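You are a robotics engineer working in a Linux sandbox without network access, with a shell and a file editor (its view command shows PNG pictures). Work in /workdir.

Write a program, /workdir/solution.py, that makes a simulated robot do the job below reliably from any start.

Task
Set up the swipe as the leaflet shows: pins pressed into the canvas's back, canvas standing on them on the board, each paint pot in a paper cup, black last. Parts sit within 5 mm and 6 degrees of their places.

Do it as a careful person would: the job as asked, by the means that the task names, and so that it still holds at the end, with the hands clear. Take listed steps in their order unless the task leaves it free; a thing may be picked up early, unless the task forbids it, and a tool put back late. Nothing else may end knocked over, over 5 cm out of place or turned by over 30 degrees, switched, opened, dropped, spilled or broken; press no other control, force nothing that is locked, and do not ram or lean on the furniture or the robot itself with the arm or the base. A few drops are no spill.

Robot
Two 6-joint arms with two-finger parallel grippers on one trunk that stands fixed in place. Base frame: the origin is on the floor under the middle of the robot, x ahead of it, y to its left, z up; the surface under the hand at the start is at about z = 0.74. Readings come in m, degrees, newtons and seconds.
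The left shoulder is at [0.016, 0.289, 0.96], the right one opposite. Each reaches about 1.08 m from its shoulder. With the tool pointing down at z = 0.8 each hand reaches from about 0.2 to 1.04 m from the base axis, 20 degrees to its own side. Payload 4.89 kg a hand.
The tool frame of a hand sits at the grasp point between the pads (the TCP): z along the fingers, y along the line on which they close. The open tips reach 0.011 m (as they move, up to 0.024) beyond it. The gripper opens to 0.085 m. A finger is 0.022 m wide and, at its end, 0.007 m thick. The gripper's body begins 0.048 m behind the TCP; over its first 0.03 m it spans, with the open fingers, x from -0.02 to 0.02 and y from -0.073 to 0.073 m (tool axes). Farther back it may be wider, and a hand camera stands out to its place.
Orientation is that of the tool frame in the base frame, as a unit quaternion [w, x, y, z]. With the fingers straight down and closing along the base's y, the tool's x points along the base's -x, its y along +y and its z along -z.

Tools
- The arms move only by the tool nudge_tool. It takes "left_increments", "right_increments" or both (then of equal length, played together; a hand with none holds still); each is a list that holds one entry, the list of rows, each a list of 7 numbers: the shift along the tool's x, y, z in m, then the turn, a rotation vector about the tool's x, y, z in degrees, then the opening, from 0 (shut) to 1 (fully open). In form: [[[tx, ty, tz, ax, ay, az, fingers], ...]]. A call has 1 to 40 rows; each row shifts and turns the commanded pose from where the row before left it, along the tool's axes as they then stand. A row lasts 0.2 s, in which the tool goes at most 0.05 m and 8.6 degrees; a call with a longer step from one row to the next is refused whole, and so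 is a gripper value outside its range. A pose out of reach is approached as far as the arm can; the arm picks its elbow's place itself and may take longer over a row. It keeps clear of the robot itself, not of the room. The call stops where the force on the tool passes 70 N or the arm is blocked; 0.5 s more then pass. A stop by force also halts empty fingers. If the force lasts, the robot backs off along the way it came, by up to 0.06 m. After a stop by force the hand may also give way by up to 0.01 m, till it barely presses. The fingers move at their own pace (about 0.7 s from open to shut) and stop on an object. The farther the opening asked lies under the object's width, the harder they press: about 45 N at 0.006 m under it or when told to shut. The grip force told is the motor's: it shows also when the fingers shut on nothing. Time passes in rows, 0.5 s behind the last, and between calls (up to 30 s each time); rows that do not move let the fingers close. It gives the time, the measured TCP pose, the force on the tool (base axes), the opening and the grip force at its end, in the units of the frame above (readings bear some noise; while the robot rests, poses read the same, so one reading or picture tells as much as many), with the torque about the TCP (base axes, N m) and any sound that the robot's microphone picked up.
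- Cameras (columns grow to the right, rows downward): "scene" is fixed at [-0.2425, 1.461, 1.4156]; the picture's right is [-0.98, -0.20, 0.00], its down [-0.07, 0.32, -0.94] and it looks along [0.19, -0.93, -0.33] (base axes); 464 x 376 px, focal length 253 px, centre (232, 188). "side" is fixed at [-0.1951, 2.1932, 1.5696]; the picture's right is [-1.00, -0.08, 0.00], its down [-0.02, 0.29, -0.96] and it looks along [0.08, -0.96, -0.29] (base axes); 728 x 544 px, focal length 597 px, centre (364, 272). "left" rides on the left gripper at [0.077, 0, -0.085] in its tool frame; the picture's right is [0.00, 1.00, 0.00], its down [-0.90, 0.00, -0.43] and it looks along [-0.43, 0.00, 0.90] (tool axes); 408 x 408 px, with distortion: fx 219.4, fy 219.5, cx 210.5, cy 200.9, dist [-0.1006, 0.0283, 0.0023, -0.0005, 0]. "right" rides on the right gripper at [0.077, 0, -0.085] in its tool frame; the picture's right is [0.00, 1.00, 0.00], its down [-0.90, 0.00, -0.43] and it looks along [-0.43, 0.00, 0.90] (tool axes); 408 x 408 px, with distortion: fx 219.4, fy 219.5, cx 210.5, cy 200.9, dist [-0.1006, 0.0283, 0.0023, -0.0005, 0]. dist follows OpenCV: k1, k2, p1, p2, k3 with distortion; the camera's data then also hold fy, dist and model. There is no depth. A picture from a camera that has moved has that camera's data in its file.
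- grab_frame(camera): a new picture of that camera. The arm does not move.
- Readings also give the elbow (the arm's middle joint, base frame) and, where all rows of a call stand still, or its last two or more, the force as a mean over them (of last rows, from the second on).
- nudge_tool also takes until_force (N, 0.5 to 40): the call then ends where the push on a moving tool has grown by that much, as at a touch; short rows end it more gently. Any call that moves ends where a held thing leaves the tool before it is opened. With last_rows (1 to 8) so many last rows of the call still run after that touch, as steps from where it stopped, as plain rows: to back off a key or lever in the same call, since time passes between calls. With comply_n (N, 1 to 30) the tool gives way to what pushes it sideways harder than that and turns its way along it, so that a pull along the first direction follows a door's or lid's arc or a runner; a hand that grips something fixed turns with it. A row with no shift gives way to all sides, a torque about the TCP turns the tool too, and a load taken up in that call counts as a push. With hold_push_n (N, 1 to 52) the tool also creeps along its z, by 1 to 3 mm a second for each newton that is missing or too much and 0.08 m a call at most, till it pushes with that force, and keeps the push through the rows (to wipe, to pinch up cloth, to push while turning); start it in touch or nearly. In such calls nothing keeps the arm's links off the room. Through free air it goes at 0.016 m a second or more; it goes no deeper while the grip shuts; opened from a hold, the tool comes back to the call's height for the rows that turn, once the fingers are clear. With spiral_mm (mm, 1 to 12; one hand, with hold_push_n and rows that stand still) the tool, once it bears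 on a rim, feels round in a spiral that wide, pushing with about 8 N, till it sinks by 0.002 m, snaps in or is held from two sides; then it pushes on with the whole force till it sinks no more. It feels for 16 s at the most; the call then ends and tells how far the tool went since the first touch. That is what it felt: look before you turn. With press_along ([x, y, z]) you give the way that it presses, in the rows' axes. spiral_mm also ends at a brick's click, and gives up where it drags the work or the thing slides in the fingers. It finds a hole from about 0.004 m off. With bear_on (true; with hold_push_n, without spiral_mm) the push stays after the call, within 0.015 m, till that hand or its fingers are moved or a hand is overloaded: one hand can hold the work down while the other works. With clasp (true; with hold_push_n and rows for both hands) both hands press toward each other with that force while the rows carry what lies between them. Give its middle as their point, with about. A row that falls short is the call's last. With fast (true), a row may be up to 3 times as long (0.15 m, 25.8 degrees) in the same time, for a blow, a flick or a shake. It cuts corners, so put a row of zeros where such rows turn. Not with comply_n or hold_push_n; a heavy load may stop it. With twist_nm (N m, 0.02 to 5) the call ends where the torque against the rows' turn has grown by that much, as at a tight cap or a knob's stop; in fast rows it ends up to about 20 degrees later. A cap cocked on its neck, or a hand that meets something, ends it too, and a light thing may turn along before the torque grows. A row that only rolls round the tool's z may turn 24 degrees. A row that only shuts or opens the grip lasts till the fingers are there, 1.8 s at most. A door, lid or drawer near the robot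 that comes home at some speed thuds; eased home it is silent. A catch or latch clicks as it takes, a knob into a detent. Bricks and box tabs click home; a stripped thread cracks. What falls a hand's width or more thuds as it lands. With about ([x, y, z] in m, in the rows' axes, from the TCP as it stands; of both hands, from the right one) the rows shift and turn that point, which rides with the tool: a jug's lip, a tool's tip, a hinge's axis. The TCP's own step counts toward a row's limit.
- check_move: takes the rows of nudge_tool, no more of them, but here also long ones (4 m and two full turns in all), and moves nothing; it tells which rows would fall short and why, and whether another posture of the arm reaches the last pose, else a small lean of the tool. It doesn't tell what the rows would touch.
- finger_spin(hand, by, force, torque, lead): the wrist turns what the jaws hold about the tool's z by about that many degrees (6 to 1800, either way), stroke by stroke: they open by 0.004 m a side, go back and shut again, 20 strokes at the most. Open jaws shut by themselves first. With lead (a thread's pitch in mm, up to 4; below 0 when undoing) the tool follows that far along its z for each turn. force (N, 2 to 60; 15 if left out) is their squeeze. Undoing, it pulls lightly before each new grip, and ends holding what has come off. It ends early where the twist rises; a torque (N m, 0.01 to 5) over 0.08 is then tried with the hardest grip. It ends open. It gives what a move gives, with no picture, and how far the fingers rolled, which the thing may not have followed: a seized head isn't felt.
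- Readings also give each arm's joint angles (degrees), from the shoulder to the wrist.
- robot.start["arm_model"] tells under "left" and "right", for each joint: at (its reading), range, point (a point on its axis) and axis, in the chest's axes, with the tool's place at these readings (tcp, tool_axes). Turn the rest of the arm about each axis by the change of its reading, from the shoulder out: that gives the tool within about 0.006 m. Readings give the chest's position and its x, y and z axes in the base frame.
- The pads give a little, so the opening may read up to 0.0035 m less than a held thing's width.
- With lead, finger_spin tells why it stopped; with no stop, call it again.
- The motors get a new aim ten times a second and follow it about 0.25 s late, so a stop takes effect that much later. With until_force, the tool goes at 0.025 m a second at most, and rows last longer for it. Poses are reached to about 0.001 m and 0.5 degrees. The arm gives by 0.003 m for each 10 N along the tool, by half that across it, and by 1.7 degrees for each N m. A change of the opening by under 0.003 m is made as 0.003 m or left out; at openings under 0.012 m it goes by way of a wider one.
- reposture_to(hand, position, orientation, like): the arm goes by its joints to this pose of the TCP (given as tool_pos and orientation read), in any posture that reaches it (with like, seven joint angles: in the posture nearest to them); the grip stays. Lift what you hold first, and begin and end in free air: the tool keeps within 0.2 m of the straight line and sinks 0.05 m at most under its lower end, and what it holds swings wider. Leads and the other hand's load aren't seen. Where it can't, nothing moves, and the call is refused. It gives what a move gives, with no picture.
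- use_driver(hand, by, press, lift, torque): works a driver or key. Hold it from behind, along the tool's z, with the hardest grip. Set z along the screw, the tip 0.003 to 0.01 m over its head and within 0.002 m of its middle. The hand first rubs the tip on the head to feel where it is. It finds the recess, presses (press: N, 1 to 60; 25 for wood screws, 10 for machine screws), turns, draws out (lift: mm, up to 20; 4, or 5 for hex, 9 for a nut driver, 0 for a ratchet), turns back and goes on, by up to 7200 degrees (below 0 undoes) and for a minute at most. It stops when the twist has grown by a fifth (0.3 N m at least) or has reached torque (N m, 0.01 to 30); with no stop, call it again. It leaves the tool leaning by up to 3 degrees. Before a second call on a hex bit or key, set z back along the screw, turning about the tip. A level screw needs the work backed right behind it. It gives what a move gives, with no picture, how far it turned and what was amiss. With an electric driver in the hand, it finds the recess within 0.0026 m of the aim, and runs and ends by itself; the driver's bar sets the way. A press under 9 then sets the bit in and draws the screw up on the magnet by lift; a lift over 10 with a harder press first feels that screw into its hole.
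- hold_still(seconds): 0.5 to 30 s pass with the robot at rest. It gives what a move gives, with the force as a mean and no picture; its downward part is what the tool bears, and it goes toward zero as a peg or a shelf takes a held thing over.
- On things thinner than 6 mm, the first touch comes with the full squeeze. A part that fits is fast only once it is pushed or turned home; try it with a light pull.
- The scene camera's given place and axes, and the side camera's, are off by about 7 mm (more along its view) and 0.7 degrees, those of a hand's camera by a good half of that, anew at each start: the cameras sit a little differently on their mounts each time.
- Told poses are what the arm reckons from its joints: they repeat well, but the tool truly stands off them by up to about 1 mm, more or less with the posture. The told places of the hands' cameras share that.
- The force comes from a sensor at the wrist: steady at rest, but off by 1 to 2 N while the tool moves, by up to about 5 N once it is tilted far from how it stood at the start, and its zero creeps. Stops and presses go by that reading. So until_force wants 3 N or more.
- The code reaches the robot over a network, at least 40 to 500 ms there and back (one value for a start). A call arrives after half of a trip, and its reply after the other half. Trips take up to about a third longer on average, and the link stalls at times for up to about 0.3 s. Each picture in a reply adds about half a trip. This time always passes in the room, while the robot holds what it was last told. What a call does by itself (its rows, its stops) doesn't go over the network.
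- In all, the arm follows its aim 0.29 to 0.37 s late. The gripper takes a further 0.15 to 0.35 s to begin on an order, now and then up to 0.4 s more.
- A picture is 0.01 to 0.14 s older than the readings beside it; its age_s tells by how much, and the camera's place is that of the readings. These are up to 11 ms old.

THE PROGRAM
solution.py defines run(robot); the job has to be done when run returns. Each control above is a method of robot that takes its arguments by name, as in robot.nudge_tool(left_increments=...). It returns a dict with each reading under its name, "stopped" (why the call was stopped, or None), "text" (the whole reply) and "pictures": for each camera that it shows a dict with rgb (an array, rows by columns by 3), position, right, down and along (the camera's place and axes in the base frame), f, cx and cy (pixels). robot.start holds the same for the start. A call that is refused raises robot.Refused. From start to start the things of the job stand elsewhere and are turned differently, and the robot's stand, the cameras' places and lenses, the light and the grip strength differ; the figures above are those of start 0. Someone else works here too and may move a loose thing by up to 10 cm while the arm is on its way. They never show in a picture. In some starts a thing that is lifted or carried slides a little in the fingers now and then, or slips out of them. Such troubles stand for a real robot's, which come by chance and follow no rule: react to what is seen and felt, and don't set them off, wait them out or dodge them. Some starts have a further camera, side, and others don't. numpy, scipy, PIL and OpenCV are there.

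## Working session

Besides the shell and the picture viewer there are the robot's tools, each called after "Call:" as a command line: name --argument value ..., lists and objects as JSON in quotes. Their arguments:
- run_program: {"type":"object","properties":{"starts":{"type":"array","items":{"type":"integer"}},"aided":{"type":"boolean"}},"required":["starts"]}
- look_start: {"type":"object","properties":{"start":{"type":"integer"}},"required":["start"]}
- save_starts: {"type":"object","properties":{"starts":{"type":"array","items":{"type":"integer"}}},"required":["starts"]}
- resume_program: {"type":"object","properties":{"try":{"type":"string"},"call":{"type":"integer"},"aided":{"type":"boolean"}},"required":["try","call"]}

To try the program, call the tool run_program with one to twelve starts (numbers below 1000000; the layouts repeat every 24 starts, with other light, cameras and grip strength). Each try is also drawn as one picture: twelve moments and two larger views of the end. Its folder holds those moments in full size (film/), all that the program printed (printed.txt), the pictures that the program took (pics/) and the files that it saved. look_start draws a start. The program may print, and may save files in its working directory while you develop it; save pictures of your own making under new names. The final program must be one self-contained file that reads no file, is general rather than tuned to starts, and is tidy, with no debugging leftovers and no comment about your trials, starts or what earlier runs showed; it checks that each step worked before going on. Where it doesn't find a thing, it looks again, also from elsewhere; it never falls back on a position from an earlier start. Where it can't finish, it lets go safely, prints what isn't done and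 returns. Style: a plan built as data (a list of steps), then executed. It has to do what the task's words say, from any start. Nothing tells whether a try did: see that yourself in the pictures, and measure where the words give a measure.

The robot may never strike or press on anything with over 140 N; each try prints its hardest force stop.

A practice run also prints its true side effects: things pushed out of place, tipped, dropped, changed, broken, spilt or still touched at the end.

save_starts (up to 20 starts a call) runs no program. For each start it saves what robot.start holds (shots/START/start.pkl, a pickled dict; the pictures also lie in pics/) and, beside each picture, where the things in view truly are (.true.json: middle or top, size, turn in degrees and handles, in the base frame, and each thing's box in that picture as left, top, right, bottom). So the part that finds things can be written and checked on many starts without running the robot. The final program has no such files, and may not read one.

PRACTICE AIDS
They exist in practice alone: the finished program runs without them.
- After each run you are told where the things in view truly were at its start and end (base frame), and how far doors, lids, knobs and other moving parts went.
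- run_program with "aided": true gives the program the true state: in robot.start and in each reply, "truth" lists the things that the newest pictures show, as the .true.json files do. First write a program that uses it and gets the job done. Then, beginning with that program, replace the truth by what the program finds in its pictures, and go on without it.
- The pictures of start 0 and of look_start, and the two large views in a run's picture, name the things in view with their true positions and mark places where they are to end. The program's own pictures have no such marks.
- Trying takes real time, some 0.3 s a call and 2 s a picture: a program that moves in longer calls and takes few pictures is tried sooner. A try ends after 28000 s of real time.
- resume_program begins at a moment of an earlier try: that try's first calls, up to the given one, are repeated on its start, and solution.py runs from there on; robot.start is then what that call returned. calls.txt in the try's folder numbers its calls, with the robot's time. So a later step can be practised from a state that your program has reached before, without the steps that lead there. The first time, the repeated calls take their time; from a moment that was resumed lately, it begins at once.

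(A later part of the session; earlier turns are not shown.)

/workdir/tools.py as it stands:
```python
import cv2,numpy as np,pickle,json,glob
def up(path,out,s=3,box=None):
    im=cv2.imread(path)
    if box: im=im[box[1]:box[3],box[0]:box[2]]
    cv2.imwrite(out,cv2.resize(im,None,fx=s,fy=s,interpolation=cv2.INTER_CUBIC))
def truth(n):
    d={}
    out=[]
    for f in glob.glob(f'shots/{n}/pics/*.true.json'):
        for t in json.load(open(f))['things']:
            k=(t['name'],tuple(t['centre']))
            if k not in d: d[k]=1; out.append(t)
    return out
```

View /workdir/pics/a.png

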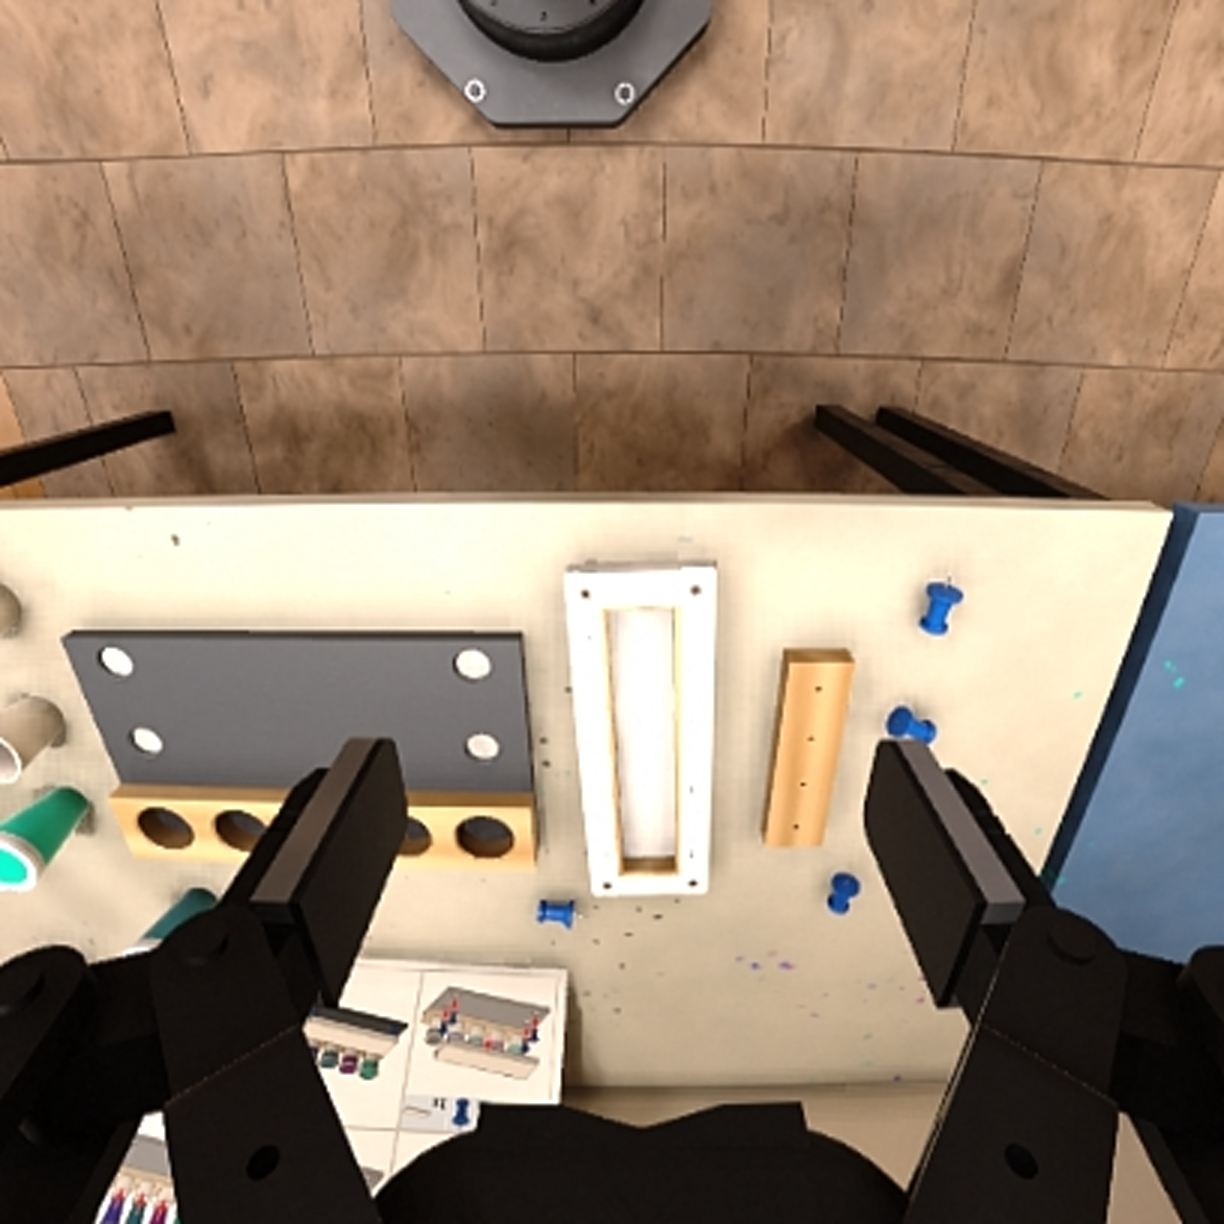

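View /workdir/pics/c.png

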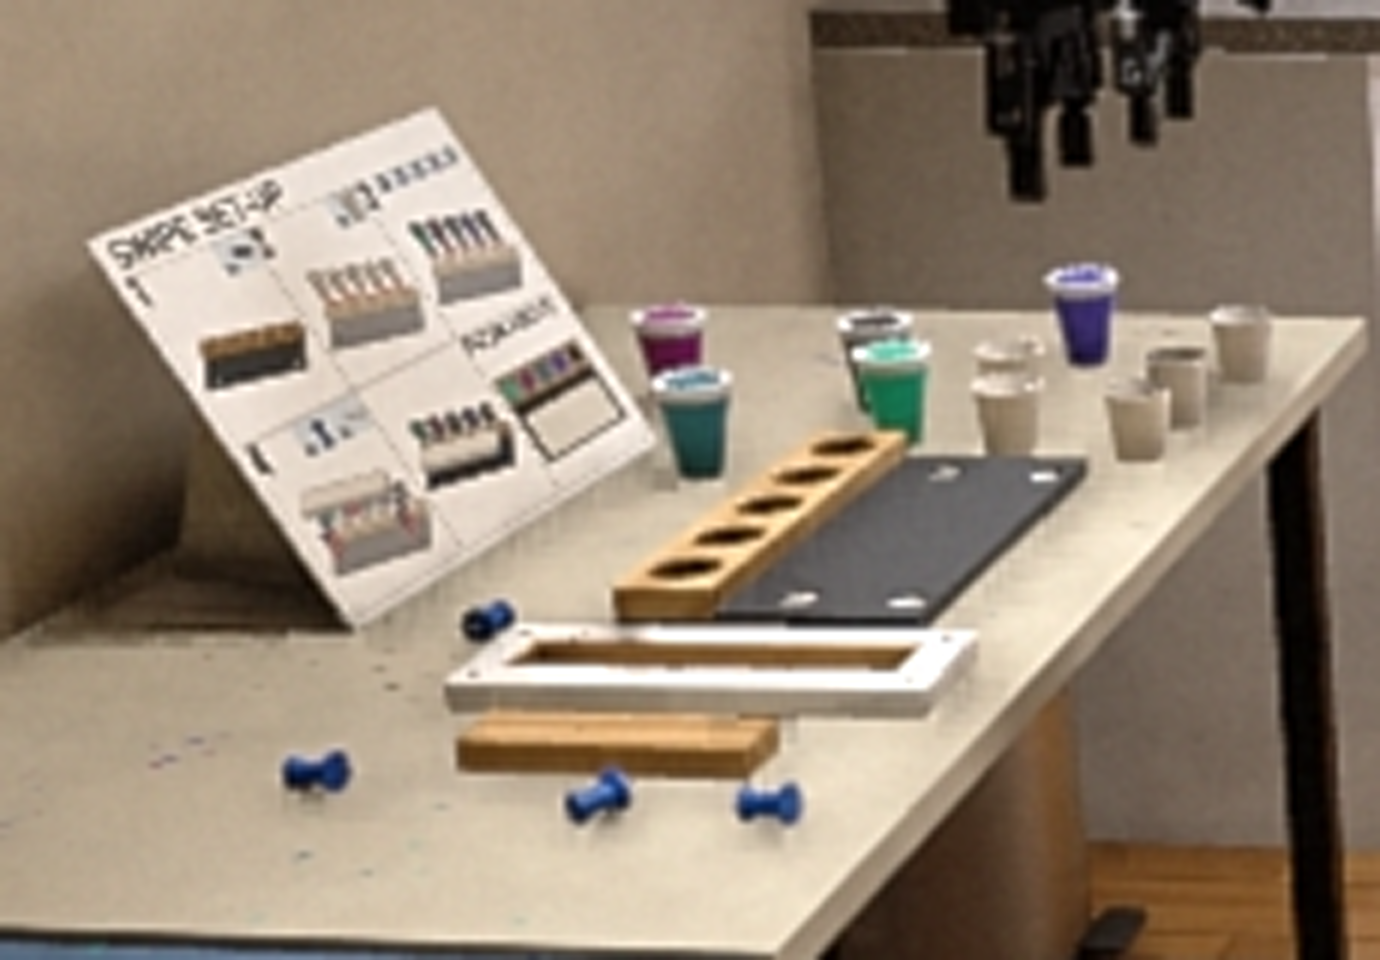

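```bash
cd /workdir; python3 -c "
from tools import *
ims=[]
for n in range(24):
    s=pickle.load(open(f'shots/{n}/start.pkl','rb'))
    p=s['pictures']['side']
    X=np.array([0.9,0,0.8])-p['position']
    u=p['cx']+p['f']*X@p['right']/(X@p['along']);v=p['cy']+p['f']*X@p['down']/(X@p['along'])
    im=cv2.copyMakeBorder(p['rgb'][...,::-1],200,200,200,200,cv2.BORDER_CONSTANT)
    u=int(u)+200;v=int(v)+200
    c=im[v-80:v+80,u-120:u+120]
    c=cv2.resize(c,None,fx=2,fy=2,interpolation=cv2.INTER_CUBIC)
    cv2.putText(c,str(n),(5,25),0,1,(0,255,255),2)
    ims.append(c)
    print(n,p['position'],s['pictures']['scene']['position'])
for k in range(2):
    cv2.imwrite(f'pics/m{k}.png',np.vstack([np.hstack(ims[k*12+i*3:k*12+i*3+3]) for i in range(4)]))
"; grep -E "board|block|canvas" all.txt
```

```text
0 [-0.1951  2.1932  1.5696] [-0.2425  1.461   1.4156]
1 [-1.3316 -2.8222  1.4639] [-0.3098  1.5705  1.4644]
2 [-0.2849  1.4784  1.7035] [-1.6948 -3.4391  1.9483]
3 [0.1252 1.1227 2.2872] [0.8032 0.7711 2.2867]
4 [-0.4754 -2.8053  2.1355] [1.0446 0.6445 2.1343]
5 [0.8744 0.6038 2.2741] [-0.155   2.1295  1.9342]
6 [-0.8686 -3.0804  1.426 ] [0.1063 1.4545 1.4257]
7 [-1.4939 -3.5681  2.1061] [-0.3993 -3.0832  1.8215]
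8 [0.0662 1.1817 2.2654] [0.7413 0.8458 2.2648]
9 [-0.5119  2.8165  1.8023] [0.4058 1.4489 1.4995]
10 [0.1427 1.1093 2.3122] [0.8122 0.7524 2.3118]
11 [-0.359   1.4694  1.5037] [-0.3452  2.7474  1.4812]
12 [0.6941 0.9787 2.0679] [-0.3303  1.9071  1.378 ]
13 [-0.3788  1.7709  1.5754] [-0.3852 -3.1682  1.492 ]
14 [-0.6614  1.8437  1.995 ] [0.2626 1.5756 1.3744]
15 [-1.5285 -3.6196  1.6638] [-0.3946  1.8767  1.4166]
16 [-0.4074  1.8963  1.6199] [0.5985 1.7063 1.6194]
17 [-1.4408 -3.0913  1.7132] [-0.3351  1.6865  1.3163]
18 [-0.7885  2.1034  2.0438] [0.0663 1.1148 2.2937]
19 [-0.6126 -3.2047  2.0089] [-1.3842 -2.6491  1.8677]
20 [ 0.0041 -3.0246  1.277 ] [0.14   1.5663 1.2762]
21 [0.5278 1.4072 1.444 ] [-0.3472  1.891   1.7489]
22 [-1.5988 -3.578   1.6835] [-0.3607  1.9121  1.4235]
23 [-1.0384  2.6741  1.6065] [0.0526 1.4133 1.4757]
     narrow canvas [0.791, 0.125, 0.751] [0.305, 0.102, 0.022] 2.0 0
     pouring board [0.796, -0.14, 0.757] [0.35, 0.207, 0.034] -90.0 0
     narrow canvas [0.912, 0.281, 0.751] [0.305, 0.102, 0.022] 1.0 0
     pouring board [0.846, 0.01, 0.757] [0.35, 0.207, 0.034] -90.0 0
     narrow canvas [0.802, 0.235, 0.751] [0.305, 0.102, 0.022] 0.0 0
     pin block [0.797, 0.35, 0.75] [0.048, 0.18, 0.021] -90.0 0
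     narrow canvas [0.814, 0.236, 0.751] [0.305, 0.102, 0.022] -4.0 0
     pin block [0.787, 0.365, 0.75] [0.048, 0.18, 0.021] -84.0 0
     narrow canvas [0.772, 0.217, 0.751] [0.305, 0.102, 0.022] -4.0 0
     pin block [0.797, 0.35, 0.75] [0.048, 0.18, 0.021] -90.0 0
     narrow canvas [0.778, 0.242, 0.751] [0.305, 0.102, 0.022] 0.0 0
     pin block [0.797, 0.35, 0.75] [0.048, 0.18, 0.021] -90.0 0
     narrow canvas [0.826, 0.203, 0.751] [0.305, 0.102, 0.022] 0.0 0
     pin block [0.847, 0.3, 0.75] [0.048, 0.18, 0.021] -90.0 0
     narrow canvas [0.793, 0.119, 0.751] [0.305, 0.102, 0.022] 5.0 0
     pin block [0.748, 0.285, 0.75] [0.048, 0.18, 0.021] -60.0 0
     narrow canvas [0.767, 0.335, 0.751] [0.305, 0.102, 0.022] 2.0 0
     pin block [0.797, 0.45, 0.75] [0.048, 0.18, 0.021] -90.0 0
     narrow canvas [0.838, 0.287, 0.751] [0.305, 0.102, 0.022] -172.0 0
     narrow canvas [0.882, 0.228, 0.751] [0.305, 0.102, 0.022] -1.0 0
     pin block [0.839, 0.35, 0.75] [0.048, 0.18, 0.021] -82.0 0
     narrow canvas [0.861, 0.126, 0.751] [0.305, 0.102, 0.022] 2.0 0
     pin block [0.847, 0.25, 0.75] [0.048, 0.18, 0.021] -90.0 0
     narrow canvas [0.792, 0.22, 0.751] [0.305, 0.102, 0.022] 0.0 0
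     pin block [0.797, 0.35, 0.75] [0.048, 0.18, 0.021] -90.0 0
     narrow canvas [0.825, 0.108, 0.751] [0.305, 0.102, 0.022] 2.0 0
     pin block [0.847, 0.25, 0.75] [0.048, 0.18, 0.021] -90.0 0
     narrow canvas [0.783, 0.32, 0.751] [0.305, 0.102, 0.022] 2.0 0
     pin block [0.785, 0.455, 0.75] [0.048, 0.18, 0.021] -89.0 0
     narrow canvas [0.846, 0.169, 0.751] [0.305, 0.102, 0.022] -1.0 0
     pouring board [0.846, -0.09, 0.757] [0.35, 0.207, 0.034] -90.0 0
     narrow canvas [0.836, 0.288, 0.751] [0.305, 0.102, 0.022] 5.0 0
     pin block [0.847, 0.4, 0.75] [0.048, 0.18, 0.021] -90.0 0
     narrow canvas [0.793, 0.322, 0.751] [0.305, 0.102, 0.022] 7.0 0
     pin block [0.797, 0.45, 0.75] [0.048, 0.18, 0.021] -90.0 0
     pouring board [0.796, 0.06, 0.757] [0.35, 0.207, 0.034] -90.0 0
     narrow canvas [0.872, 0.206, 0.751] [0.305, 0.102, 0.022] -2.0 0
     narrow canvas [0.862, 0.259, 0.751] [0.305, 0.102, 0.022] -1.0 0
     narrow canvas [0.843, 0.265, 0.751] [0.305, 0.102, 0.022] 0.0 0
     pin block [0.855, 0.387, 0.75] [0.048, 0.18, 0.021] -90.0 0
     narrow canvas [0.784, 0.27, 0.751] [0.305, 0.102, 0.022] 1.0 0
     narrow canvas [0.832, 0.236, 0.751] [0.305, 0.102, 0.022] -6.0 0
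     pin block [0.812, 0.389, 0.75] [0.048, 0.18, 0.021] -67.0 0
     pouring board [0.796, -0.04, 0.757] [0.35, 0.207, 0.034] -90.0 0
     narrow canvas [0.794, 0.219, 0.751] [0.305, 0.102, 0.022] 3.0 0
```

View /workdir/pics/m0.png

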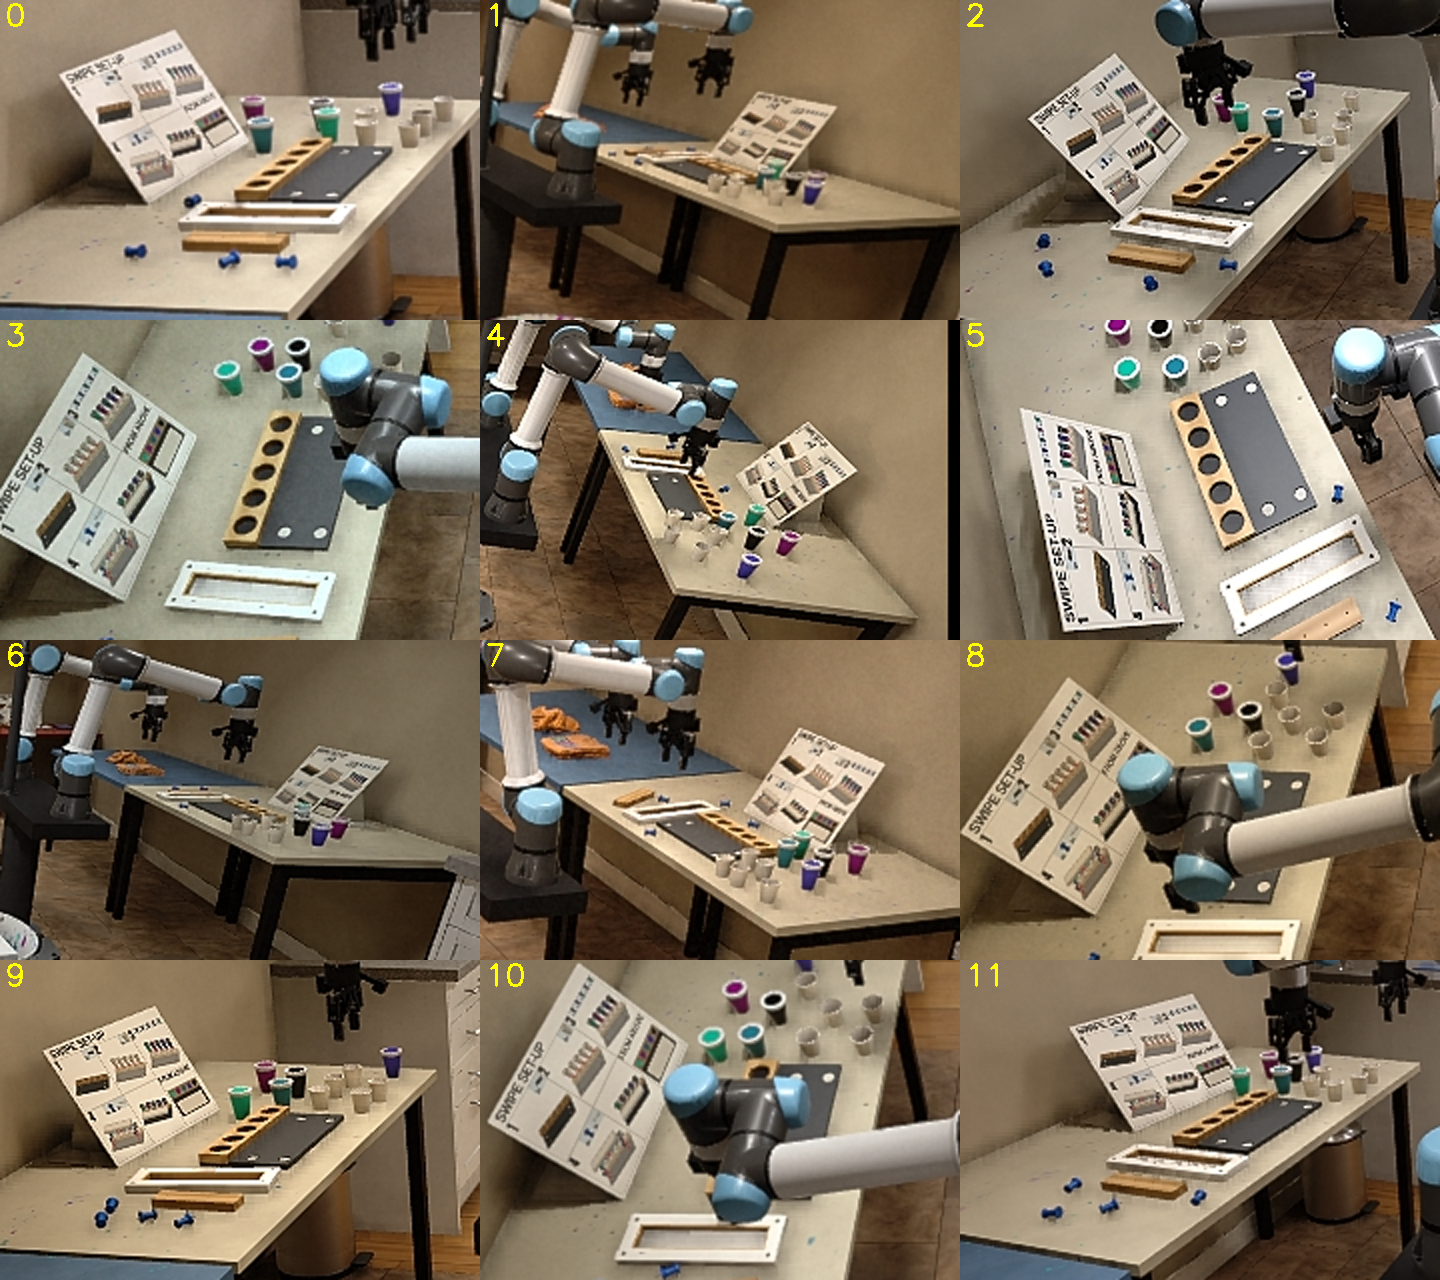

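```bash
cd /workdir; cat > lib.py <<'E'
import numpy as np, cv2
from scipy.spatial.transform import Rotation as Rot

def unit(v):
    v=np.asarray(v,float); return v/np.linalg.norm(v)
def quat_mat(q): return Rot.from_quat([q[1],q[2],q[3],q[0]]).as_matrix()
def mat_quat(R):
    q=Rot.from_matrix(R).as_quat(); return [float(q[3]),float(q[0]),float(q[1]),float(q[2])]
def rot(axis,deg): return Rot.from_rotvec(unit(axis)*np.radians(deg)).as_matrix()
DOWN=np.diag([-1.,1,-1])
def down(yaw=0,tilt=0): return rot([0,0,1],yaw)@rot([0,1,0],-tilt)@DOWN
def rays(p,uv):
    uv=np.asarray(uv,float).reshape(-1,1,2)
    K=np.array([[p['f'],0,p['cx']],[0,p.get('fy',p['f']),p['cy']],[0,0,1]])
    n=cv2.undistortPointsIter(uv,K,np.asarray(p.get('dist',np.zeros(5)),float),None,None,(3,30,1e-6)).reshape(-1,2)
    return n[:,:1]*np.asarray(p['right'])+n[:,1:]*np.asarray(p['down'])+np.asarray(p['along'])
def onplane(p,uv,z):
    d=rays(p,uv); o=np.asarray(p['position'])
    return o+d*((z-o[2])/d[:,2:])
def project(p,X):
    X=np.asarray(X,float)-np.asarray(p['position'])
    z=X@np.asarray(p['along']);x=X@np.asarray(p['right'])/z;y=X@np.asarray(p['down'])/z
    k1,k2,p1,p2,k3=p.get('dist',np.zeros(5));r2=x*x+y*y;g=1+r2*(k1+r2*(k2+r2*k3))
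    return np.stack([p['cx']+p['f']*(x*g+2*p1*x*y+p2*(r2+2*x*x)),p['cy']+p.get('fy',p['f'])*(y*g+p1*(r2+2*y*y)+2*p2*x*y)],-1)
class Bot:
    def __init__(s,robot):
        s.r=robot; s.last=robot.start; s.grip={h:min(1,robot.start[h+'_finger_gap']/0.085) for h in('left','right')}; s.pics=[]
    def pose(s,h): return np.array(s.last[h+'_tool_pos']),quat_mat(s.last[h+'_orientation'])
    def rows(s,h,way,step=0.045,turn=8):
        p,R=s.pose(h); out=[]
        for q,Q in way:
            q=np.asarray(q,float); Q=R if Q is None else Q
            rv=Rot.from_matrix(R.T@Q).as_rotvec()
            n=int(max(1,np.ceil(np.linalg.norm(q-p)/step),np.ceil(np.degrees(np.linalg.norm(rv))/turn)))
            d=(q-p)/n; dR=Rot.from_rotvec(rv/n).as_matrix()
            for i in range(n):
                out.append([*map(float,R.T@d),*map(float,np.degrees(rv/n)),s.grip[h]]); R=R@dR
            p=q
        return out
    def go(s,h,*way,grip=None,step=0.045,turn=8,**kw):
        if grip is not None: s.grip[h]=grip
        rows=s.rows(h,way,step,turn)
        for i in range(0,len(rows),40):
            s.last=s.r.nudge_tool(**{h+'_increments':[rows[i:i+40]]},**kw)
            if s.last['stopped']: break
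        print('go',h,np.round(way[-1][0],4),'->',s.last[h+'_tool_pos'],s.last['stopped'],s.last[h+'_contact_force'],s.last[h+'_joint angles'],list(s.last.get('pictures',{})))
        return s.last
    def fingers(s,h,g):
        s.grip[h]=g
        s.last=s.r.nudge_tool(**{h+'_increments':[[[0,0,0,0,0,0,g]]]})
        print('fingers',h,g,s.last[h+'_finger_gap'],s.last[h+'_gripper_force'],s.last[h+'_contact_force'])
    def look(s,h):
        r=s.r.grab_frame(camera=h); p=r['pictures'][h]; s.pics.append(p); return p
E
python3 -c "
from lib import *
import pickle
s=pickle.load(open('shots/0/start.pkl','rb'))
p=s['pictures']['left']
print(onplane(p,[[189,322.7]],0.74))
def tri(ps,uvs):
    A=0;b=0
    for p,uv in zip(ps,uvs):
        d=unit(rays(p,[uv])[0]);M=np.eye(3)-np.outer(d,d);A=A+M;b=b+M@p['position']
    return np.linalg.solve(A,b)
q=s['pictures']['side']
print(onplane(q,[[30+352/6,210+628/6],[30+655/6,210+440/6]],0.74))
for uv in [[30+85/6,210+243/6],[30+435/6,210+107/6]]:
    for z in (0.9,0.95,1.0): print(onplane(q,[uv],z))
"
cat > main.py <<'E'
def run(robot):
    b=Bot(robot)
    print(robot.start['text'])
    r=b.go('left',([0.75,0.2,1.05],down(0)))
    print(r['text'])
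    b.go('right',([0.55,-0.6,1.05],down(0)))
    c=np.array([1.13,-0.14,0.85]); n=unit([-1,0,1])
    for dy,du,dist in [(0,0,0.25),(0.1,0.05,0.1),(0,0.05,0.1),(-0.1,0.05,0.1),(-0.1,-0.04,0.1),(0,-0.04,0.1),(0.1,-0.04,0.1)]:
        R=down(0,40)
        p=c+np.array([0,dy,0])+unit([1,0,1])*(du+0.04)+n*dist
        b.go('left',(p,R)); b.look('left')
    b.go('left',([0.75,0.2,1.05],down(0)))
E
cat lib.py main.py > solution.py
```

```text
[[1.08437706 0.04636244 0.74      ]]
[[ 1.05299076  0.09239803  0.74      ]
 [ 1.03260751 -0.31357391  0.74      ]]
[[ 1.4283924 -0.2619245  0.9      ]]
[[ 1.30716387 -0.0785968   0.95      ]]
[[1.18593535 0.10473089 1.        ]]
[[ 1.40245982 -0.73421515  0.9       ]]
[[ 1.28316772 -0.51562083  0.95      ]]
[[ 1.16387562 -0.2970265   1.        ]]
```

```bash
cd /workdir; sed -i 's/c=np.array(\[1.13,-0.14,0.85\])/c=np.array([1.15,-0.14,0.855])/' main.py; cat lib.py main.py > solution.py
```

```text
(no output)
```

Call:
run_program --starts '[0]' --aided true

```text
start 0: the program ran to its end; ended at 18 s after 17 calls; force stops 0; side effects: none; picture: runs/003_start0/film.png
truly, at the start (base frame, m): narrow canvas middle [0.791, 0.125, 0.751], turned 2.0 degrees; small paper cup middle [0.671, -0.373, 0.768], turned 30.0 degrees; green paint pot middle [0.867, -0.389, 0.778], turned 8.0 degrees; small paper cup middle [0.668, -0.463, 0.768], turned -8.0 degrees; magenta paint pot middle [1.085, -0.479, 0.778], turned 164.0 degrees; small paper cup middle [0.65, -0.586, 0.768], turned -18.0 degrees; teal paint pot middle [0.987, -0.301, 0.778], turned 106.0 degrees; small paper cup middle [0.774, -0.378, 0.768], turned 24.0 degrees; violet paint pot middle [0.794, -0.622, 0.778], turned -32.0 degrees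; small paper cup middle [0.806, -0.474, 0.768], turned -16.0 degrees; black paint pot middle [0.914, -0.474, 0.778], turned -4.0 degrees; blue push pin middle [0.769, 0.328, 0.752], turned 136.0 degrees; blue push pin middle [0.663, 0.333, 0.752], turned 69.0 degrees; blue push pin middle [0.951, 0.306, 0.752], turned 69.0 degrees; blue push pin middle [0.979, 0.052, 0.752], turned -167.0 degrees; pouring board middle [0.796, -0.14, 0.757], turned -90.0 degrees
truly, at the end (base frame, m): narrow canvas middle [0.791, 0.125, 0.751], turned 2.0 degrees; small paper cup middle [0.671, -0.373, 0.768], turned 30.0 degrees; green paint pot middle [0.867, -0.389, 0.778], turned 8.0 degrees; small paper cup middle [0.668, -0.463, 0.768], turned -8.0 degrees; magenta paint pot middle [1.085, -0.479, 0.778], turned 164.0 degrees; small paper cup middle [0.65, -0.586, 0.768], turned -18.0 degrees; teal paint pot middle [0.987, -0.301, 0.778], turned 106.0 degrees; small paper cup middle [0.774, -0.378, 0.768], turned 24.0 degrees; violet paint pot middle [0.794, -0.622, 0.778], turned -32.0 degrees; small paper cup middle [0.806, -0.474, 0.768], turned -16.0 degrees; black paint pot middle [0.914, -0.474, 0.778], turned -4.0 degrees; blue push pin middle [0.769, 0.328, 0.752], turned 136.0 degrees; blue push pin middle [0.663, 0.333, 0.752], turned 69.0 degrees; blue push pin middle [0.951, 0.306, 0.752], turned 69.0 degrees; blue push pin middle [0.979, 0.052, 0.752], turned -167.0 degrees; pin block middle [0.797, 0.25, 0.75], turned -90.0 degrees
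91]
right_tool_pos: [0.649, -0.4148, 0.9967]
right_orientation: [0.0, 0.0, 1.0, 0.0]
right_contact_force: [0.0, 0.0, 0.0]
right_wrist_torque: [0.0, 0.0, 0.0]
right_finger_gap: 0.0853
right_gripper_force: 0.1
right_joint angles: [-12.7, 14.3, 0.0, 95.5, 109.8, 90.0, -12.7]
right_elbow: [0.1641, -0.436, 1.372]
chest position: [0.0, -0.0, 0.96]
chest axes: [[1.0, 0.0, 0.0], [0.0, 1.0, 0.0], [0.0, 0.0, 1.0]]
go left [0.75 0.2  1.05] -> [0.7504, 0.2006, 1.0502] None [-1.2, -0.3, -0.3] [6.9, 31.4, 0.0, 63.0, 94.3, 89.8, 6.9] []
time_s: 1.8
left_tool_pos: [0.7504, 0.2006, 1.0502]
left_orientation: [-0.002, 0.0, 1.0, -0.001]
left_contact_force: [-1.2, -0.3, -0.3]
left_wrist_torque: [0.06, -0.17, -0.01]
left_finger_gap: 0.0853
left_gripper_force: 0.0
left_joint angles: [6.9, 31.4, 0.0, 63.0, 94.3, 89.8, 6.9]
left_elbow: [0.2792, 0.3858, 1.3231]
right_tool_pos: [0.6489, -0.4148, 0.9967]
right_orientation: [0.0, -0.001, 1.0, 0.0]
right_contact_force: [0.0, -0.2, 0.1]
right_wrist_torque: [0.04, 0.0, -0.02]
right_finger_gap: 0.0853
right_gripper_force: 0.1
right_joint angles: [-12.6, 14.3, 0.0, 95.5, 109.8, 90.0, -12.7]
right_elbow: [0.1641, -0.436, 1.372]
left joints allow a turn about the tool's z of: [180.0, -160.0]
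chest position: [0.0, -0.0, 0.96]
chest axes: [[1.0, 0.0, 0.0001], [0.0, 1.0, 0.0001], [-0.0001, -0.0001, 1.0]]
go right [ 0.55 -0.6   1.05] -> [0.5508, -0.5994, 1.0503] None [0.2, -0.2, -0.2] [-34.9, 3.3, 0.0, 100.3, 103.5, 90.0, -35.0] []
go left [ 1.0015 -0.14    1.0601] -> [0.9183, -0.0287, 1.0558] None [-0.9, -0.8, 0.1] [22.1, 70.2, 0.0, 1.2, 96.8, 99.7, 19.6] []
go left [ 1.1429 -0.04    0.9894] -> [0.9211, -0.0281, 1.0547] None [-0.9, -1.1, -0.5] [22.0, 70.4, 0.0, 1.3, 97.5, 100.0, 19.4] []
go left [ 1.1429 -0.14    0.9894] -> [0.9222, -0.0288, 1.0537] None [-0.6, -0.9, -0.1] [22.1, 70.6, 0.0, 1.1, 97.7, 99.9, 19.4] []
go left [ 1.1429 -0.24    0.9894] -> [0.9233, -0.0304, 1.0522] None [-1.4, -0.7, -0.2] [22.1, 70.3, 0.0, 2.2, 98.9, 99.9, 19.5] []
go left [ 1.0793 -0.24    0.9257] -> [0.9246, -0.0325, 1.05] None [-1.2, -1.4, -0.9] [22.3, 70.9, 0.0, 1.4, 99.0, 100.2, 19.6] []
go left [ 1.0793 -0.14    0.9257] -> [0.9265, -0.0343, 1.0478] None [-0.6, -1.2, -0.6] [22.2, 71.3, 0.0, 1.2, 99.5, 99.8, 19.7] []
go left [ 1.0793 -0.04    0.9257] -> [0.9328, -0.0338, 1.0403] None [-0.7, -0.9, -1.1] [22.2, 71.8, 0.0, 1.6, 101.4, 100.3, 19.4] []
go left [0.75 0.2  1.05] -> [0.749, 0.2004, 1.05] None [0.2, 0.1, -1.4] [7.0, 31.0, 0.0, 63.8, 95.1, 90.0, 6.9] []
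```

```bash
cd /workdir; ls runs/003_start0 runs/003_start0/pics; cat runs/003_start0/calls.txt; python3 -c "
import pickle,numpy as np
for n in range(24):
    s=pickle.load(open(f'shots/{n}/start.pkl','rb'))
    m=s['arm_model']
    if n in (1,9): print(m)
    print(n,m['left']['point'][0],m['right']['point'][0],m['left']['at'],m['right']['at'],s['left_orientation'],s['right_orientation'])
"
cat > main.py <<'E'
def run(robot):
    b=Bot(robot)
    b.go('left',([0.6,0.4,1.05],down(0)))
    b.go('right',([0.7,-0.3,1.05],down(0)))
    c=np.array([1.15,-0.14,0.855]); n=unit([-1,0,0.6])
    for dy,du,dist in [(0,0,0.22),(0.07,0.05,0.15),(0,0.05,0.13),(-0.1,0.05,0.13),(-0.1,-0.04,0.13),(0,-0.04,0.13),(0.07,-0.04,0.15)]:
        R=down(20,60)
        p=c+np.array([0,dy-0.05,0])+unit([0.6,0,1])*(du+0.04)+n*dist
        b.go('right',(p,R)); b.look('right')
    b.go('right',([0.7,-0.3,1.05],down(0)))
E
cat lib.py main.py > solution.py
```

```text
runs/003_start0:
calls.txt
film
film.png
pics
printed.txt
solution.py

runs/003_start0/pics:
000_left.json
000_left.png
000_right.json
000_right.png
000_scene.json
000_scene.png
000_side.json
000_side.png
005_left.json
005_left.png
007_left.json
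007_left.png
009_left.json
009_left.png
011_left.json
011_left.png
014_left.json
014_left.png
016_left.json
016_left.png
018_left.json
018_left.png
1 1.8 s nudge_tool
2 4.5 s nudge_tool
3 7.0 s nudge_tool
4 7.2 s grab_frame
5 8.4 s nudge_tool
6 8.6 s grab_frame
7 9.8 s nudge_tool
8 10.0 s grab_frame
9 11.3 s nudge_tool
10 11.6 s grab_frame
11 12.7 s nudge_tool
12 12.9 s grab_frame
13 14.1 s nudge_tool
14 14.3 s grab_frame
15 15.5 s nudge_tool
16 15.7 s grab_frame
17 18.2 s nudge_tool
0 [0.06, 0.42, 0.0] [0.06, -0.42, 0.0] [18.68, 9.92, 0.0, 88.15, 98.08, 89.92, 18.66] [-12.65, 14.33, 0.0, 95.51, 109.82, 89.96, -12.7] [0.0, 0.0, 1.0, -0.001] [0.0, 0.0, 1.0, 0.0]
{'left': {'at': [13.32, 13.31, 0.0, 95.78, 109.09, 89.98, 13.28], 'range': [[-170.0, 170.0], [-95.0, 112.0], [0.0, 0.0], [2.0, 164.0], [-66.0, 273.0], [-170.0, 170.0], [-175.0, 175.0]], 'point': [[0.06, 0.42, 0.0], [0.0282, 0.2857, 0.0], [0.0282, 0.2857, 0.0], [0.1536, 0.3906, 0.4136], [0.5141, 0.3053, 0.2854], [0.4848, 0.1817, 0.2854], [0.5821, 0.1586, 0.1854]], 'axis': [[0.0, 0.0, -1.0], [0.2304, 0.9731, 0.0], [0.0, 0.0, 0.0], [0.2304, 0.9731, 0.0], [-0.2304, -0.9731, 0.0], [0.9731, -0.2304, -0.0001], [0.0002, 0.0004, 1.0]], 'slides': [False, False, False, False, False, False, False], 'tcp': [0.5821, 0.1586, 0.0433], 'tool_axes': [[-1.0, 0.0008, 0.0002], [0.0008, 1.0, -0.0004], [-0.0002, -0.0004, -1.0]]}, 'right': {'at': [6.61, 11.4, 0.0, 85.71, 96.98, 90.16, 6.68], 'range': [[-170.0, 170.0], [-95.0, 112.0], [0.0, 0.0], [2.0, 164.0], [-66.0, 273.0], [-170.0, 170.0], [-175.0, 175.0]], 'point': [[0.06, -0.42, 0.0], [0.0441, -0.2829, 0.0], [0.0441, -0.2829, 0.0], [0.1426, -0.4034, 0.4166], [0.529, -0.3586, 0.3681], [0.5144, -0.2325, 0.3681], [0.6136, -0.2213, 0.2679]], 'axis': [[0.0, 0.0, 1.0], [-0.115, 0.9934, 0.0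], [0.0, 0.0, 0.0], [-0.115, 0.9934, 0.0], [0.115, -0.9934, 0.0], [-0.9934, -0.115, 0.0023], [-0.0019, -0.003, -1.0]], 'slides': [False, False, False, False, False, False, False], 'tcp': [0.6133, -0.2217, 0.1258], 'tool_axes': [[-1.0, 0.0013, 0.0019], [0.0013, 1.0, -0.003], [-0.0019, -0.003, -1.0]]}}
1 [0.06, 0.42, 0.0] [0.06, -0.42, 0.0] [13.32, 13.31, 0.0, 95.78, 109.09, 89.98, 13.28] [6.61, 11.4, 0.0, 85.71, 96.98, 90.16, 6.68] [0.0, 0.0, 1.0, 0.0] [-0.001, 0.001, 1.0, -0.002]
2 [0.06, 0.42, 0.0] [0.06, -0.42, 0.0] [4.18, 15.13, 0.0, 83.71, 98.79, 90.01, 4.25] [1.22, 5.34, 0.0, 92.78, 98.15, 90.04, 1.29] [0.0, -0.001, 1.0, 0.0] [0.0, 0.001, 1.0, 0.0]
3 [0.06, 0.42, 0.0] [0.06, -0.42, 0.0] [11.47, 3.35, 0.0, 100.75, 104.08, 90.0, 11.52] [-1.48, 16.45, 0.0, 80.29, 96.75, 90.01, -1.48] [0.0, 0.0, 1.0, 0.0] [0.0, 0.0, 1.0, 0.0]
4 [0.06, 0.42, 0.0] [0.06, -0.42, 0.0] [4.46, 8.6, 0.0, 98.14, 106.77, 89.99, 4.48] [-7.65, 8.23, 0.0, 98.4, 106.51, 90.06, -7.57] [0.0, 0.0, 1.0, 0.0] [-0.001, 0.001, 1.0, 0.0]
5 [0.06, 0.42, 0.0] [0.06, -0.42, 0.0] [12.95, 15.81, 0.0, 80.99, 96.7, 89.97, 12.95] [-3.0, -2.67, 0.0, 110.67, 108.02, 90.01, -3.0] [-0.001, 0.0, 1.0, 0.0] [0.0, 0.0, 1.0, 0.0]
6 [0.06, 0.42, 0.0] [0.06, -0.42, 0.0] [16.72, 9.05, 0.0, 96.12, 105.28, 90.08, 16.56] [-9.45, 11.74, 0.0, 94.77, 106.57, 90.1, -9.5] [0.001, 0.002, 1.0, 0.0] [0.0, 0.0, 1.0, -0.001]
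7 [0.06, 0.42, 0.0] [0.06, -0.42, 0.0] [19.49, 12.94, 0.0, 95.03, 107.97, 89.99, 19.49] [-11.53, -12.35, 0.0, 111.23, 98.84, 90.0, -11.5] [0.0, 0.0, 1.0, 0.0] [0.0, 0.0, 1.0, 0.0]
8 [0.06, 0.42, 0.0] [0.06, -0.42, 0.0] [-8.21, 20.6, 0.0, 82.51, 103.11, 89.98, -8.21] [3.49, 20.12, 0.0, 82.03, 102.1, 90.03, 3.49] [0.0, 0.0, 1.0, 0.0] [-0.001, 0.0, 1.0, 0.0]
{'left': {'at': [12.68, 3.9, 0.0, 96.83, 100.67, 89.98, 12.71], 'range': [[-170.0, 170.0], [-95.0, 112.0], [0.0, 0.0], [2.0, 164.0], [-66.0, 273.0], [-170.0, 170.0], [-175.0, 175.0]], 'point': [[0.06, 0.42, 0.0], [0.0297, 0.2854, 0.0], [0.0297, 0.2854, 0.0], [0.0867, 0.4068, 0.424], [0.4624, 0.3223, 0.351], [0.4345, 0.1984, 0.351], [0.532, 0.1764, 0.2509]], 'axis': [[0.0, 0.0, -1.0], [0.2196, 0.9756, 0.0], [0.0, 0.0, 0.0], [0.2196, 0.9756, 0.0], [-0.2196, -0.9756, 0.0], [0.9756, -0.2196, -0.0011], [0.0012, 0.0001, 1.0]], 'slides': [False, False, False, False, False, False, False], 'tcp': [0.5318, 0.1764, 0.1089], 'tool_axes': [[-1.0, -0.0004, 0.0012], [-0.0004, 1.0, -0.0001], [-0.0012, -0.0001, -1.0]]}, 'right': {'at': [-51.76, -14.28, 0.0, 124.97, 110.75, 90.08, -51.76], 'range': [[-170.0, 170.0], [-95.0, 112.0], [0.0, 0.0], [2.0, 164.0], [-66.0, 273.0], [-170.0, 170.0], [-175.0, 175.0]], 'point': [[0.06, -0.42, 0.0], [0.1684, -0.3346, 0.0], [0.1684, -0.3346, 0.0], [0.0006, -0.3334, 0.4119], [0.2276, -0.6214, 0.2734], [0.3274, -0.5428, 0.2734], [0.3892, -0.6215, 0.1735]], 'axis': [[0.0, 0.0, 1.0], [0.7855, 0.6189, 0.0], [0.0, 0.0, 0.0], [0.7855, 0.6189, 0.0], [-0.7855, -0.6189, 0.0], [-0.6189, 0.7855, -0.001], [-0.0004, -0.0016, -1.0]], 'slides': [False, False, False, False, False, False, False], 'tcp': [0.3892, -0.6217, 0.0314], 'tool_axes': [[-1.0, 0.0001, 0.0004], [0.0001, 1.0, -0.0016], [-0.0004, -0.0016, -1.0]]}}
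9 [0.06, 0.42, 0.0] [0.06, -0.42, 0.0] [12.68, 3.9, 0.0, 96.83, 100.67, 89.98, 12.71] [-51.76, -14.28, 0.0, 124.97, 110.75, 90.08, -51.76] [-0.001, 0.0, 1.0, 0.0] [0.0, 0.0, 1.0, -0.001]
10 [0.06, 0.42, 0.0] [0.06, -0.42, 0.0] [-1.23, 22.32, 0.0, 79.74, 102.0, 90.01, -1.27] [2.77, 10.19, 0.0, 96.98, 107.17, 89.99, 2.77] [-0.001, 0.0, 1.0, 0.0] [0.0, 0.0, 1.0, 0.0]
11 [0.06, 0.42, 0.0] [0.06, -0.42, 0.0] [22.52, 15.7, 0.0, 89.7, 105.38, 89.96, 22.55] [-17.26, 2.45, 0.0, 109.84, 112.31, 89.98, -17.2] [0.0, 0.0, 1.0, 0.0] [0.0, 0.001, 1.0, 0.0]
12 [0.06, 0.42, 0.0] [0.06, -0.42, 0.0] [9.5, 14.05, 0.0, 88.86, 102.92, 89.99, 9.51] [-7.75, 18.25, 0.0, 87.14, 105.48, 90.13, -7.76] [0.0, 0.0, 1.0, 0.0] [0.001, 0.0, 1.0, -0.001]
13 [0.06, 0.42, 0.0] [0.06, -0.42, 0.0] [18.73, 25.55, 0.0, 80.86, 106.39, 90.01, 18.7] [-14.15, 6.43, 0.0, 92.97, 99.38, 89.99, -14.15] [0.0, 0.0, 1.0, 0.0] [0.0, 0.0, 1.0, 0.0]
14 [0.06, 0.42, 0.0] [0.06, -0.42, 0.0] [1.43, 15.34, 0.0, 82.7, 98.09, 89.96, 1.48] [6.98, 6.42, 0.0, 99.81, 106.37, 89.96, 6.93] [0.0, -0.001, 1.0, 0.0] [0.001, -0.001, 1.0, 0.001]
15 [0.06, 0.42, 0.0] [0.06, -0.42, 0.0] [18.0, 9.42, 0.0, 89.97, 99.42, 90.01, 18.06] [-1.16, 5.16, 0.0, 107.15, 112.31, 90.0, -1.14] [0.0, -0.001, 1.0, 0.0] [0.0, 0.0, 1.0, 0.0]
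16 [0.06, 0.42, 0.0] [0.06, -0.42, 0.0] [-0.61, 8.5, 0.0, 89.12, 97.63, 89.98, -0.61] [12.23, 3.5, 0.0, 97.5, 100.97, 89.99, 12.23] [0.0, 0.0, 1.0, 0.0] [0.0, 0.0, 1.0, 0.0]
17 [0.06, 0.42, 0.0] [0.06, -0.42, 0.0] [2.95, 7.7, 0.0, 104.93, 112.68, 89.99, 2.96] [4.65, 13.69, 0.0, 84.85, 98.6, 90.04, 4.59] [0.001, 0.0, 1.0, 0.0] [0.001, -0.001, 1.0, 0.0]
18 [0.06, 0.42, 0.0] [0.06, -0.42, 0.0] [12.85, 4.23, 0.0, 97.01, 101.22, 90.01, 12.91] [-0.82, 6.45, 0.0, 99.98, 106.43, 90.03, -0.8] [0.0, -0.001, 1.0, 0.0] [0.0, 0.0, 1.0, 0.0]
19 [0.06, 0.42, 0.0] [0.06, -0.42, 0.0] [7.46, -0.1, 0.0, 106.59, 106.39, 89.97, 7.56] [-7.59, 14.59, 0.0, 85.9, 100.58, 90.16, -7.65] [-0.001, -0.001, 1.0, 0.0] [0.001, -0.001, 1.0, -0.002]
20 [0.06, 0.42, 0.0] [0.06, -0.42, 0.0] [2.9, 18.05, 0.0, 92.03, 110.08, 89.99, 2.9] [6.19, 18.18, 0.0, 87.3, 105.5, 89.96, 6.2] [0.0, 0.0, 1.0, 0.0] [0.0, 0.0, 1.0, 0.0]
21 [0.06, 0.42, 0.0] [0.06, -0.42, 0.0] [13.87, 4.87, 0.0, 94.38, 99.17, 90.07, 13.76] [-13.21, 4.0, 0.0, 95.54, 99.56, 90.09, -13.23] [-0.001, 0.001, 1.0, 0.001] [0.0, 0.0, 1.0, -0.001]
22 [0.06, 0.42, 0.0] [0.06, -0.42, 0.0] [13.06, 7.46, 0.0, 105.15, 112.57, 90.02, 13.09] [-10.48, 8.35, 0.0, 99.37, 107.76, 90.1, -10.51] [0.0, 0.0, 1.0, 0.0] [0.0, 0.0, 1.0, -0.001]
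23 [0.06, 0.42, 0.0] [0.06, -0.42, 0.0] [10.0, 0.84, 0.0, 98.52, 99.32, 90.0, 9.91] [-8.37, 3.51, 0.0, 98.42, 101.9, 90.0, -8.38] [0.0, 0.001, 1.0, 0.0] [0.0, 0.0, 1.0, 0.0]
```

Call:
run_program --starts '[0]' --aided true

```text
start 0: the program ran to its end; ended at 20 s after 17 calls; force stops 0; side effects: none; picture: runs/004_start0/film.png
truly, at the start (base frame, m): narrow canvas middle [0.791, 0.125, 0.751], turned 2.0 degrees; small paper cup middle [0.671, -0.373, 0.768], turned 30.0 degrees; green paint pot middle [0.867, -0.389, 0.778], turned 8.0 degrees; small paper cup middle [0.668, -0.463, 0.768], turned -8.0 degrees; magenta paint pot middle [1.085, -0.479, 0.778], turned 164.0 degrees; small paper cup middle [0.65, -0.586, 0.768], turned -18.0 degrees; teal paint pot middle [0.987, -0.301, 0.778], turned 106.0 degrees; small paper cup middle [0.774, -0.378, 0.768], turned 24.0 degrees; violet paint pot middle [0.794, -0.622, 0.778], turned -32.0 degrees; small paper cup middle [0.806, -0.474, 0.768], turned -16.0 degrees; black paint pot middle [0.914, -0.474, 0.778], turned -4.0 degrees; blue push pin middle [0.769, 0.328, 0.752], turned 136.0 degrees; blue push pin middle [0.663, 0.333, 0.752], turned 69.0 degrees; blue push pin middle [0.951, 0.306, 0.752], turned 69.0 degrees; blue push pin middle [0.979, 0.052, 0.752], turned -167.0 degrees; pouring board middle [0.796, -0.14, 0.757], turned -90.0 degrees
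truly, at the end (base frame, m): narrow canvas middle [0.791, 0.125, 0.751], turned 2.0 degrees; small paper cup middle [0.671, -0.373, 0.768], turned 30.0 degrees; green paint pot middle [0.867, -0.389, 0.778], turned 8.0 degrees; small paper cup middle [0.668, -0.463, 0.768], turned -8.0 degrees; magenta paint pot middle [1.085, -0.479, 0.778], turned 164.0 degrees; small paper cup middle [0.65, -0.586, 0.768], turned -18.0 degrees; teal paint pot middle [0.987, -0.301, 0.778], turned 106.0 degrees; small paper cup middle [0.774, -0.378, 0.768], turned 24.0 degrees; violet paint pot middle [0.794, -0.622, 0.778], turned -32.0 degrees; small paper cup middle [0.806, -0.474, 0.768], turned -16.0 degrees; black paint pot middle [0.914, -0.474, 0.778], turned -4.0 degrees; blue push pin middle [0.769, 0.328, 0.752], turned 136.0 degrees; blue push pin middle [0.663, 0.333, 0.752], turned 69.0 degrees; blue push pin middle [0.951, 0.306, 0.752], turned 69.0 degrees; blue push pin middle [0.979, 0.052, 0.752], turned -167.0 degrees; pouring board middle [0.796, -0.14, 0.757], turned -90.0 degrees
go left [0.6  0.4  1.05] -> [0.5998, 0.3997, 1.05] None [0.4, -0.4, -0.6] [-12.4, 5.7, 0.0, 97.7, 103.3, 89.7, -12.4] []
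go right [ 0.7  -0.3   1.05] -> [0.6999, -0.2996, 1.0495] None [-0.1, -0.2, -0.2] [-1.2, 20.8, 0.0, 78.8, 99.5, 90.1, -1.2] []
go right [ 0.9819 -0.19    1.0025] -> [0.9817, -0.1901, 1.0042] None [-0.3, -0.3, 1.4] [1.8, 51.4, 0.0, 66.7, 176.4, 74.1, -9.5] []
go right [ 1.0677 -0.12    1.0093] -> [1.069, -0.1202, 1.0091] None [-0.3, -0.2, 1.5] [6.6, 68.7, 0.0, 31.7, 159.8, 78.5, -6.6] []
go right [ 1.0848 -0.19    0.9991] -> [1.0847, -0.19, 0.9998] None [-0.3, -0.4, 0.6] [1.6, 68.8, 0.0, 33.0, 160.8, 73.9, -9.4] []
go right [ 1.0848 -0.29    0.9991] -> [1.0844, -0.2896, 0.9989] None [-0.1, -0.4, 1.2] [-5.2, 65.4, 0.0, 39.6, 162.5, 68.2, -13.3] []
go right [ 1.0385 -0.29    0.9219] -> [1.0382, -0.2899, 0.921] None [-0.3, 0.0, 0.9] [-5.5, 63.0, 0.0, 57.1, 177.8, 68.2, -13.3] []
go right [ 1.0385 -0.19    0.9219] -> [1.0392, -0.1902, 0.9221] None [0.2, 0.0, 1.2] [1.8, 65.3, 0.0, 51.9, 175.9, 74.4, -9.3] []
go right [ 1.0214 -0.12    0.9322] -> [1.021, -0.1199, 0.9319] None [0.2, -0.1, 1.2] [7.0, 64.7, 0.0, 51.8, 175.8, 78.9, -6.5] []
go right [ 0.7  -0.3   1.05] -> [0.7003, -0.301, 1.0504] None [0.1, -0.3, 0.5] [-1.3, 20.6, 0.0, 79.1, 100.0, 90.0, -1.4] []
```

```bash
cd /workdir; ls runs/004_start0/pics; python3 -c "
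import cv2,glob,numpy as np
fs=sorted(glob.glob('runs/004_start0/pics/0*_right.png'))[1:]
ims=[cv2.resize(cv2.imread(f)[::-1,::-1],None,fx=1.2,fy=1.2) for f in fs]
ims+= [ims[0]*0]*(9-len(ims))
cv2.imwrite('pics/a.png',np.vstack([np.hstack(ims[i*3:i*3+3]) for i in range(3)]))
"
```

```text
000_left.json
000_left.png
000_right.json
000_right.png
000_scene.json
000_scene.png
000_side.json
000_side.png
005_right.json
005_right.png
007_right.json
007_right.png
009_right.json
009_right.png
012_right.json
012_right.png
014_right.json
014_right.png
016_right.json
016_right.png
018_right.json
018_right.png
```

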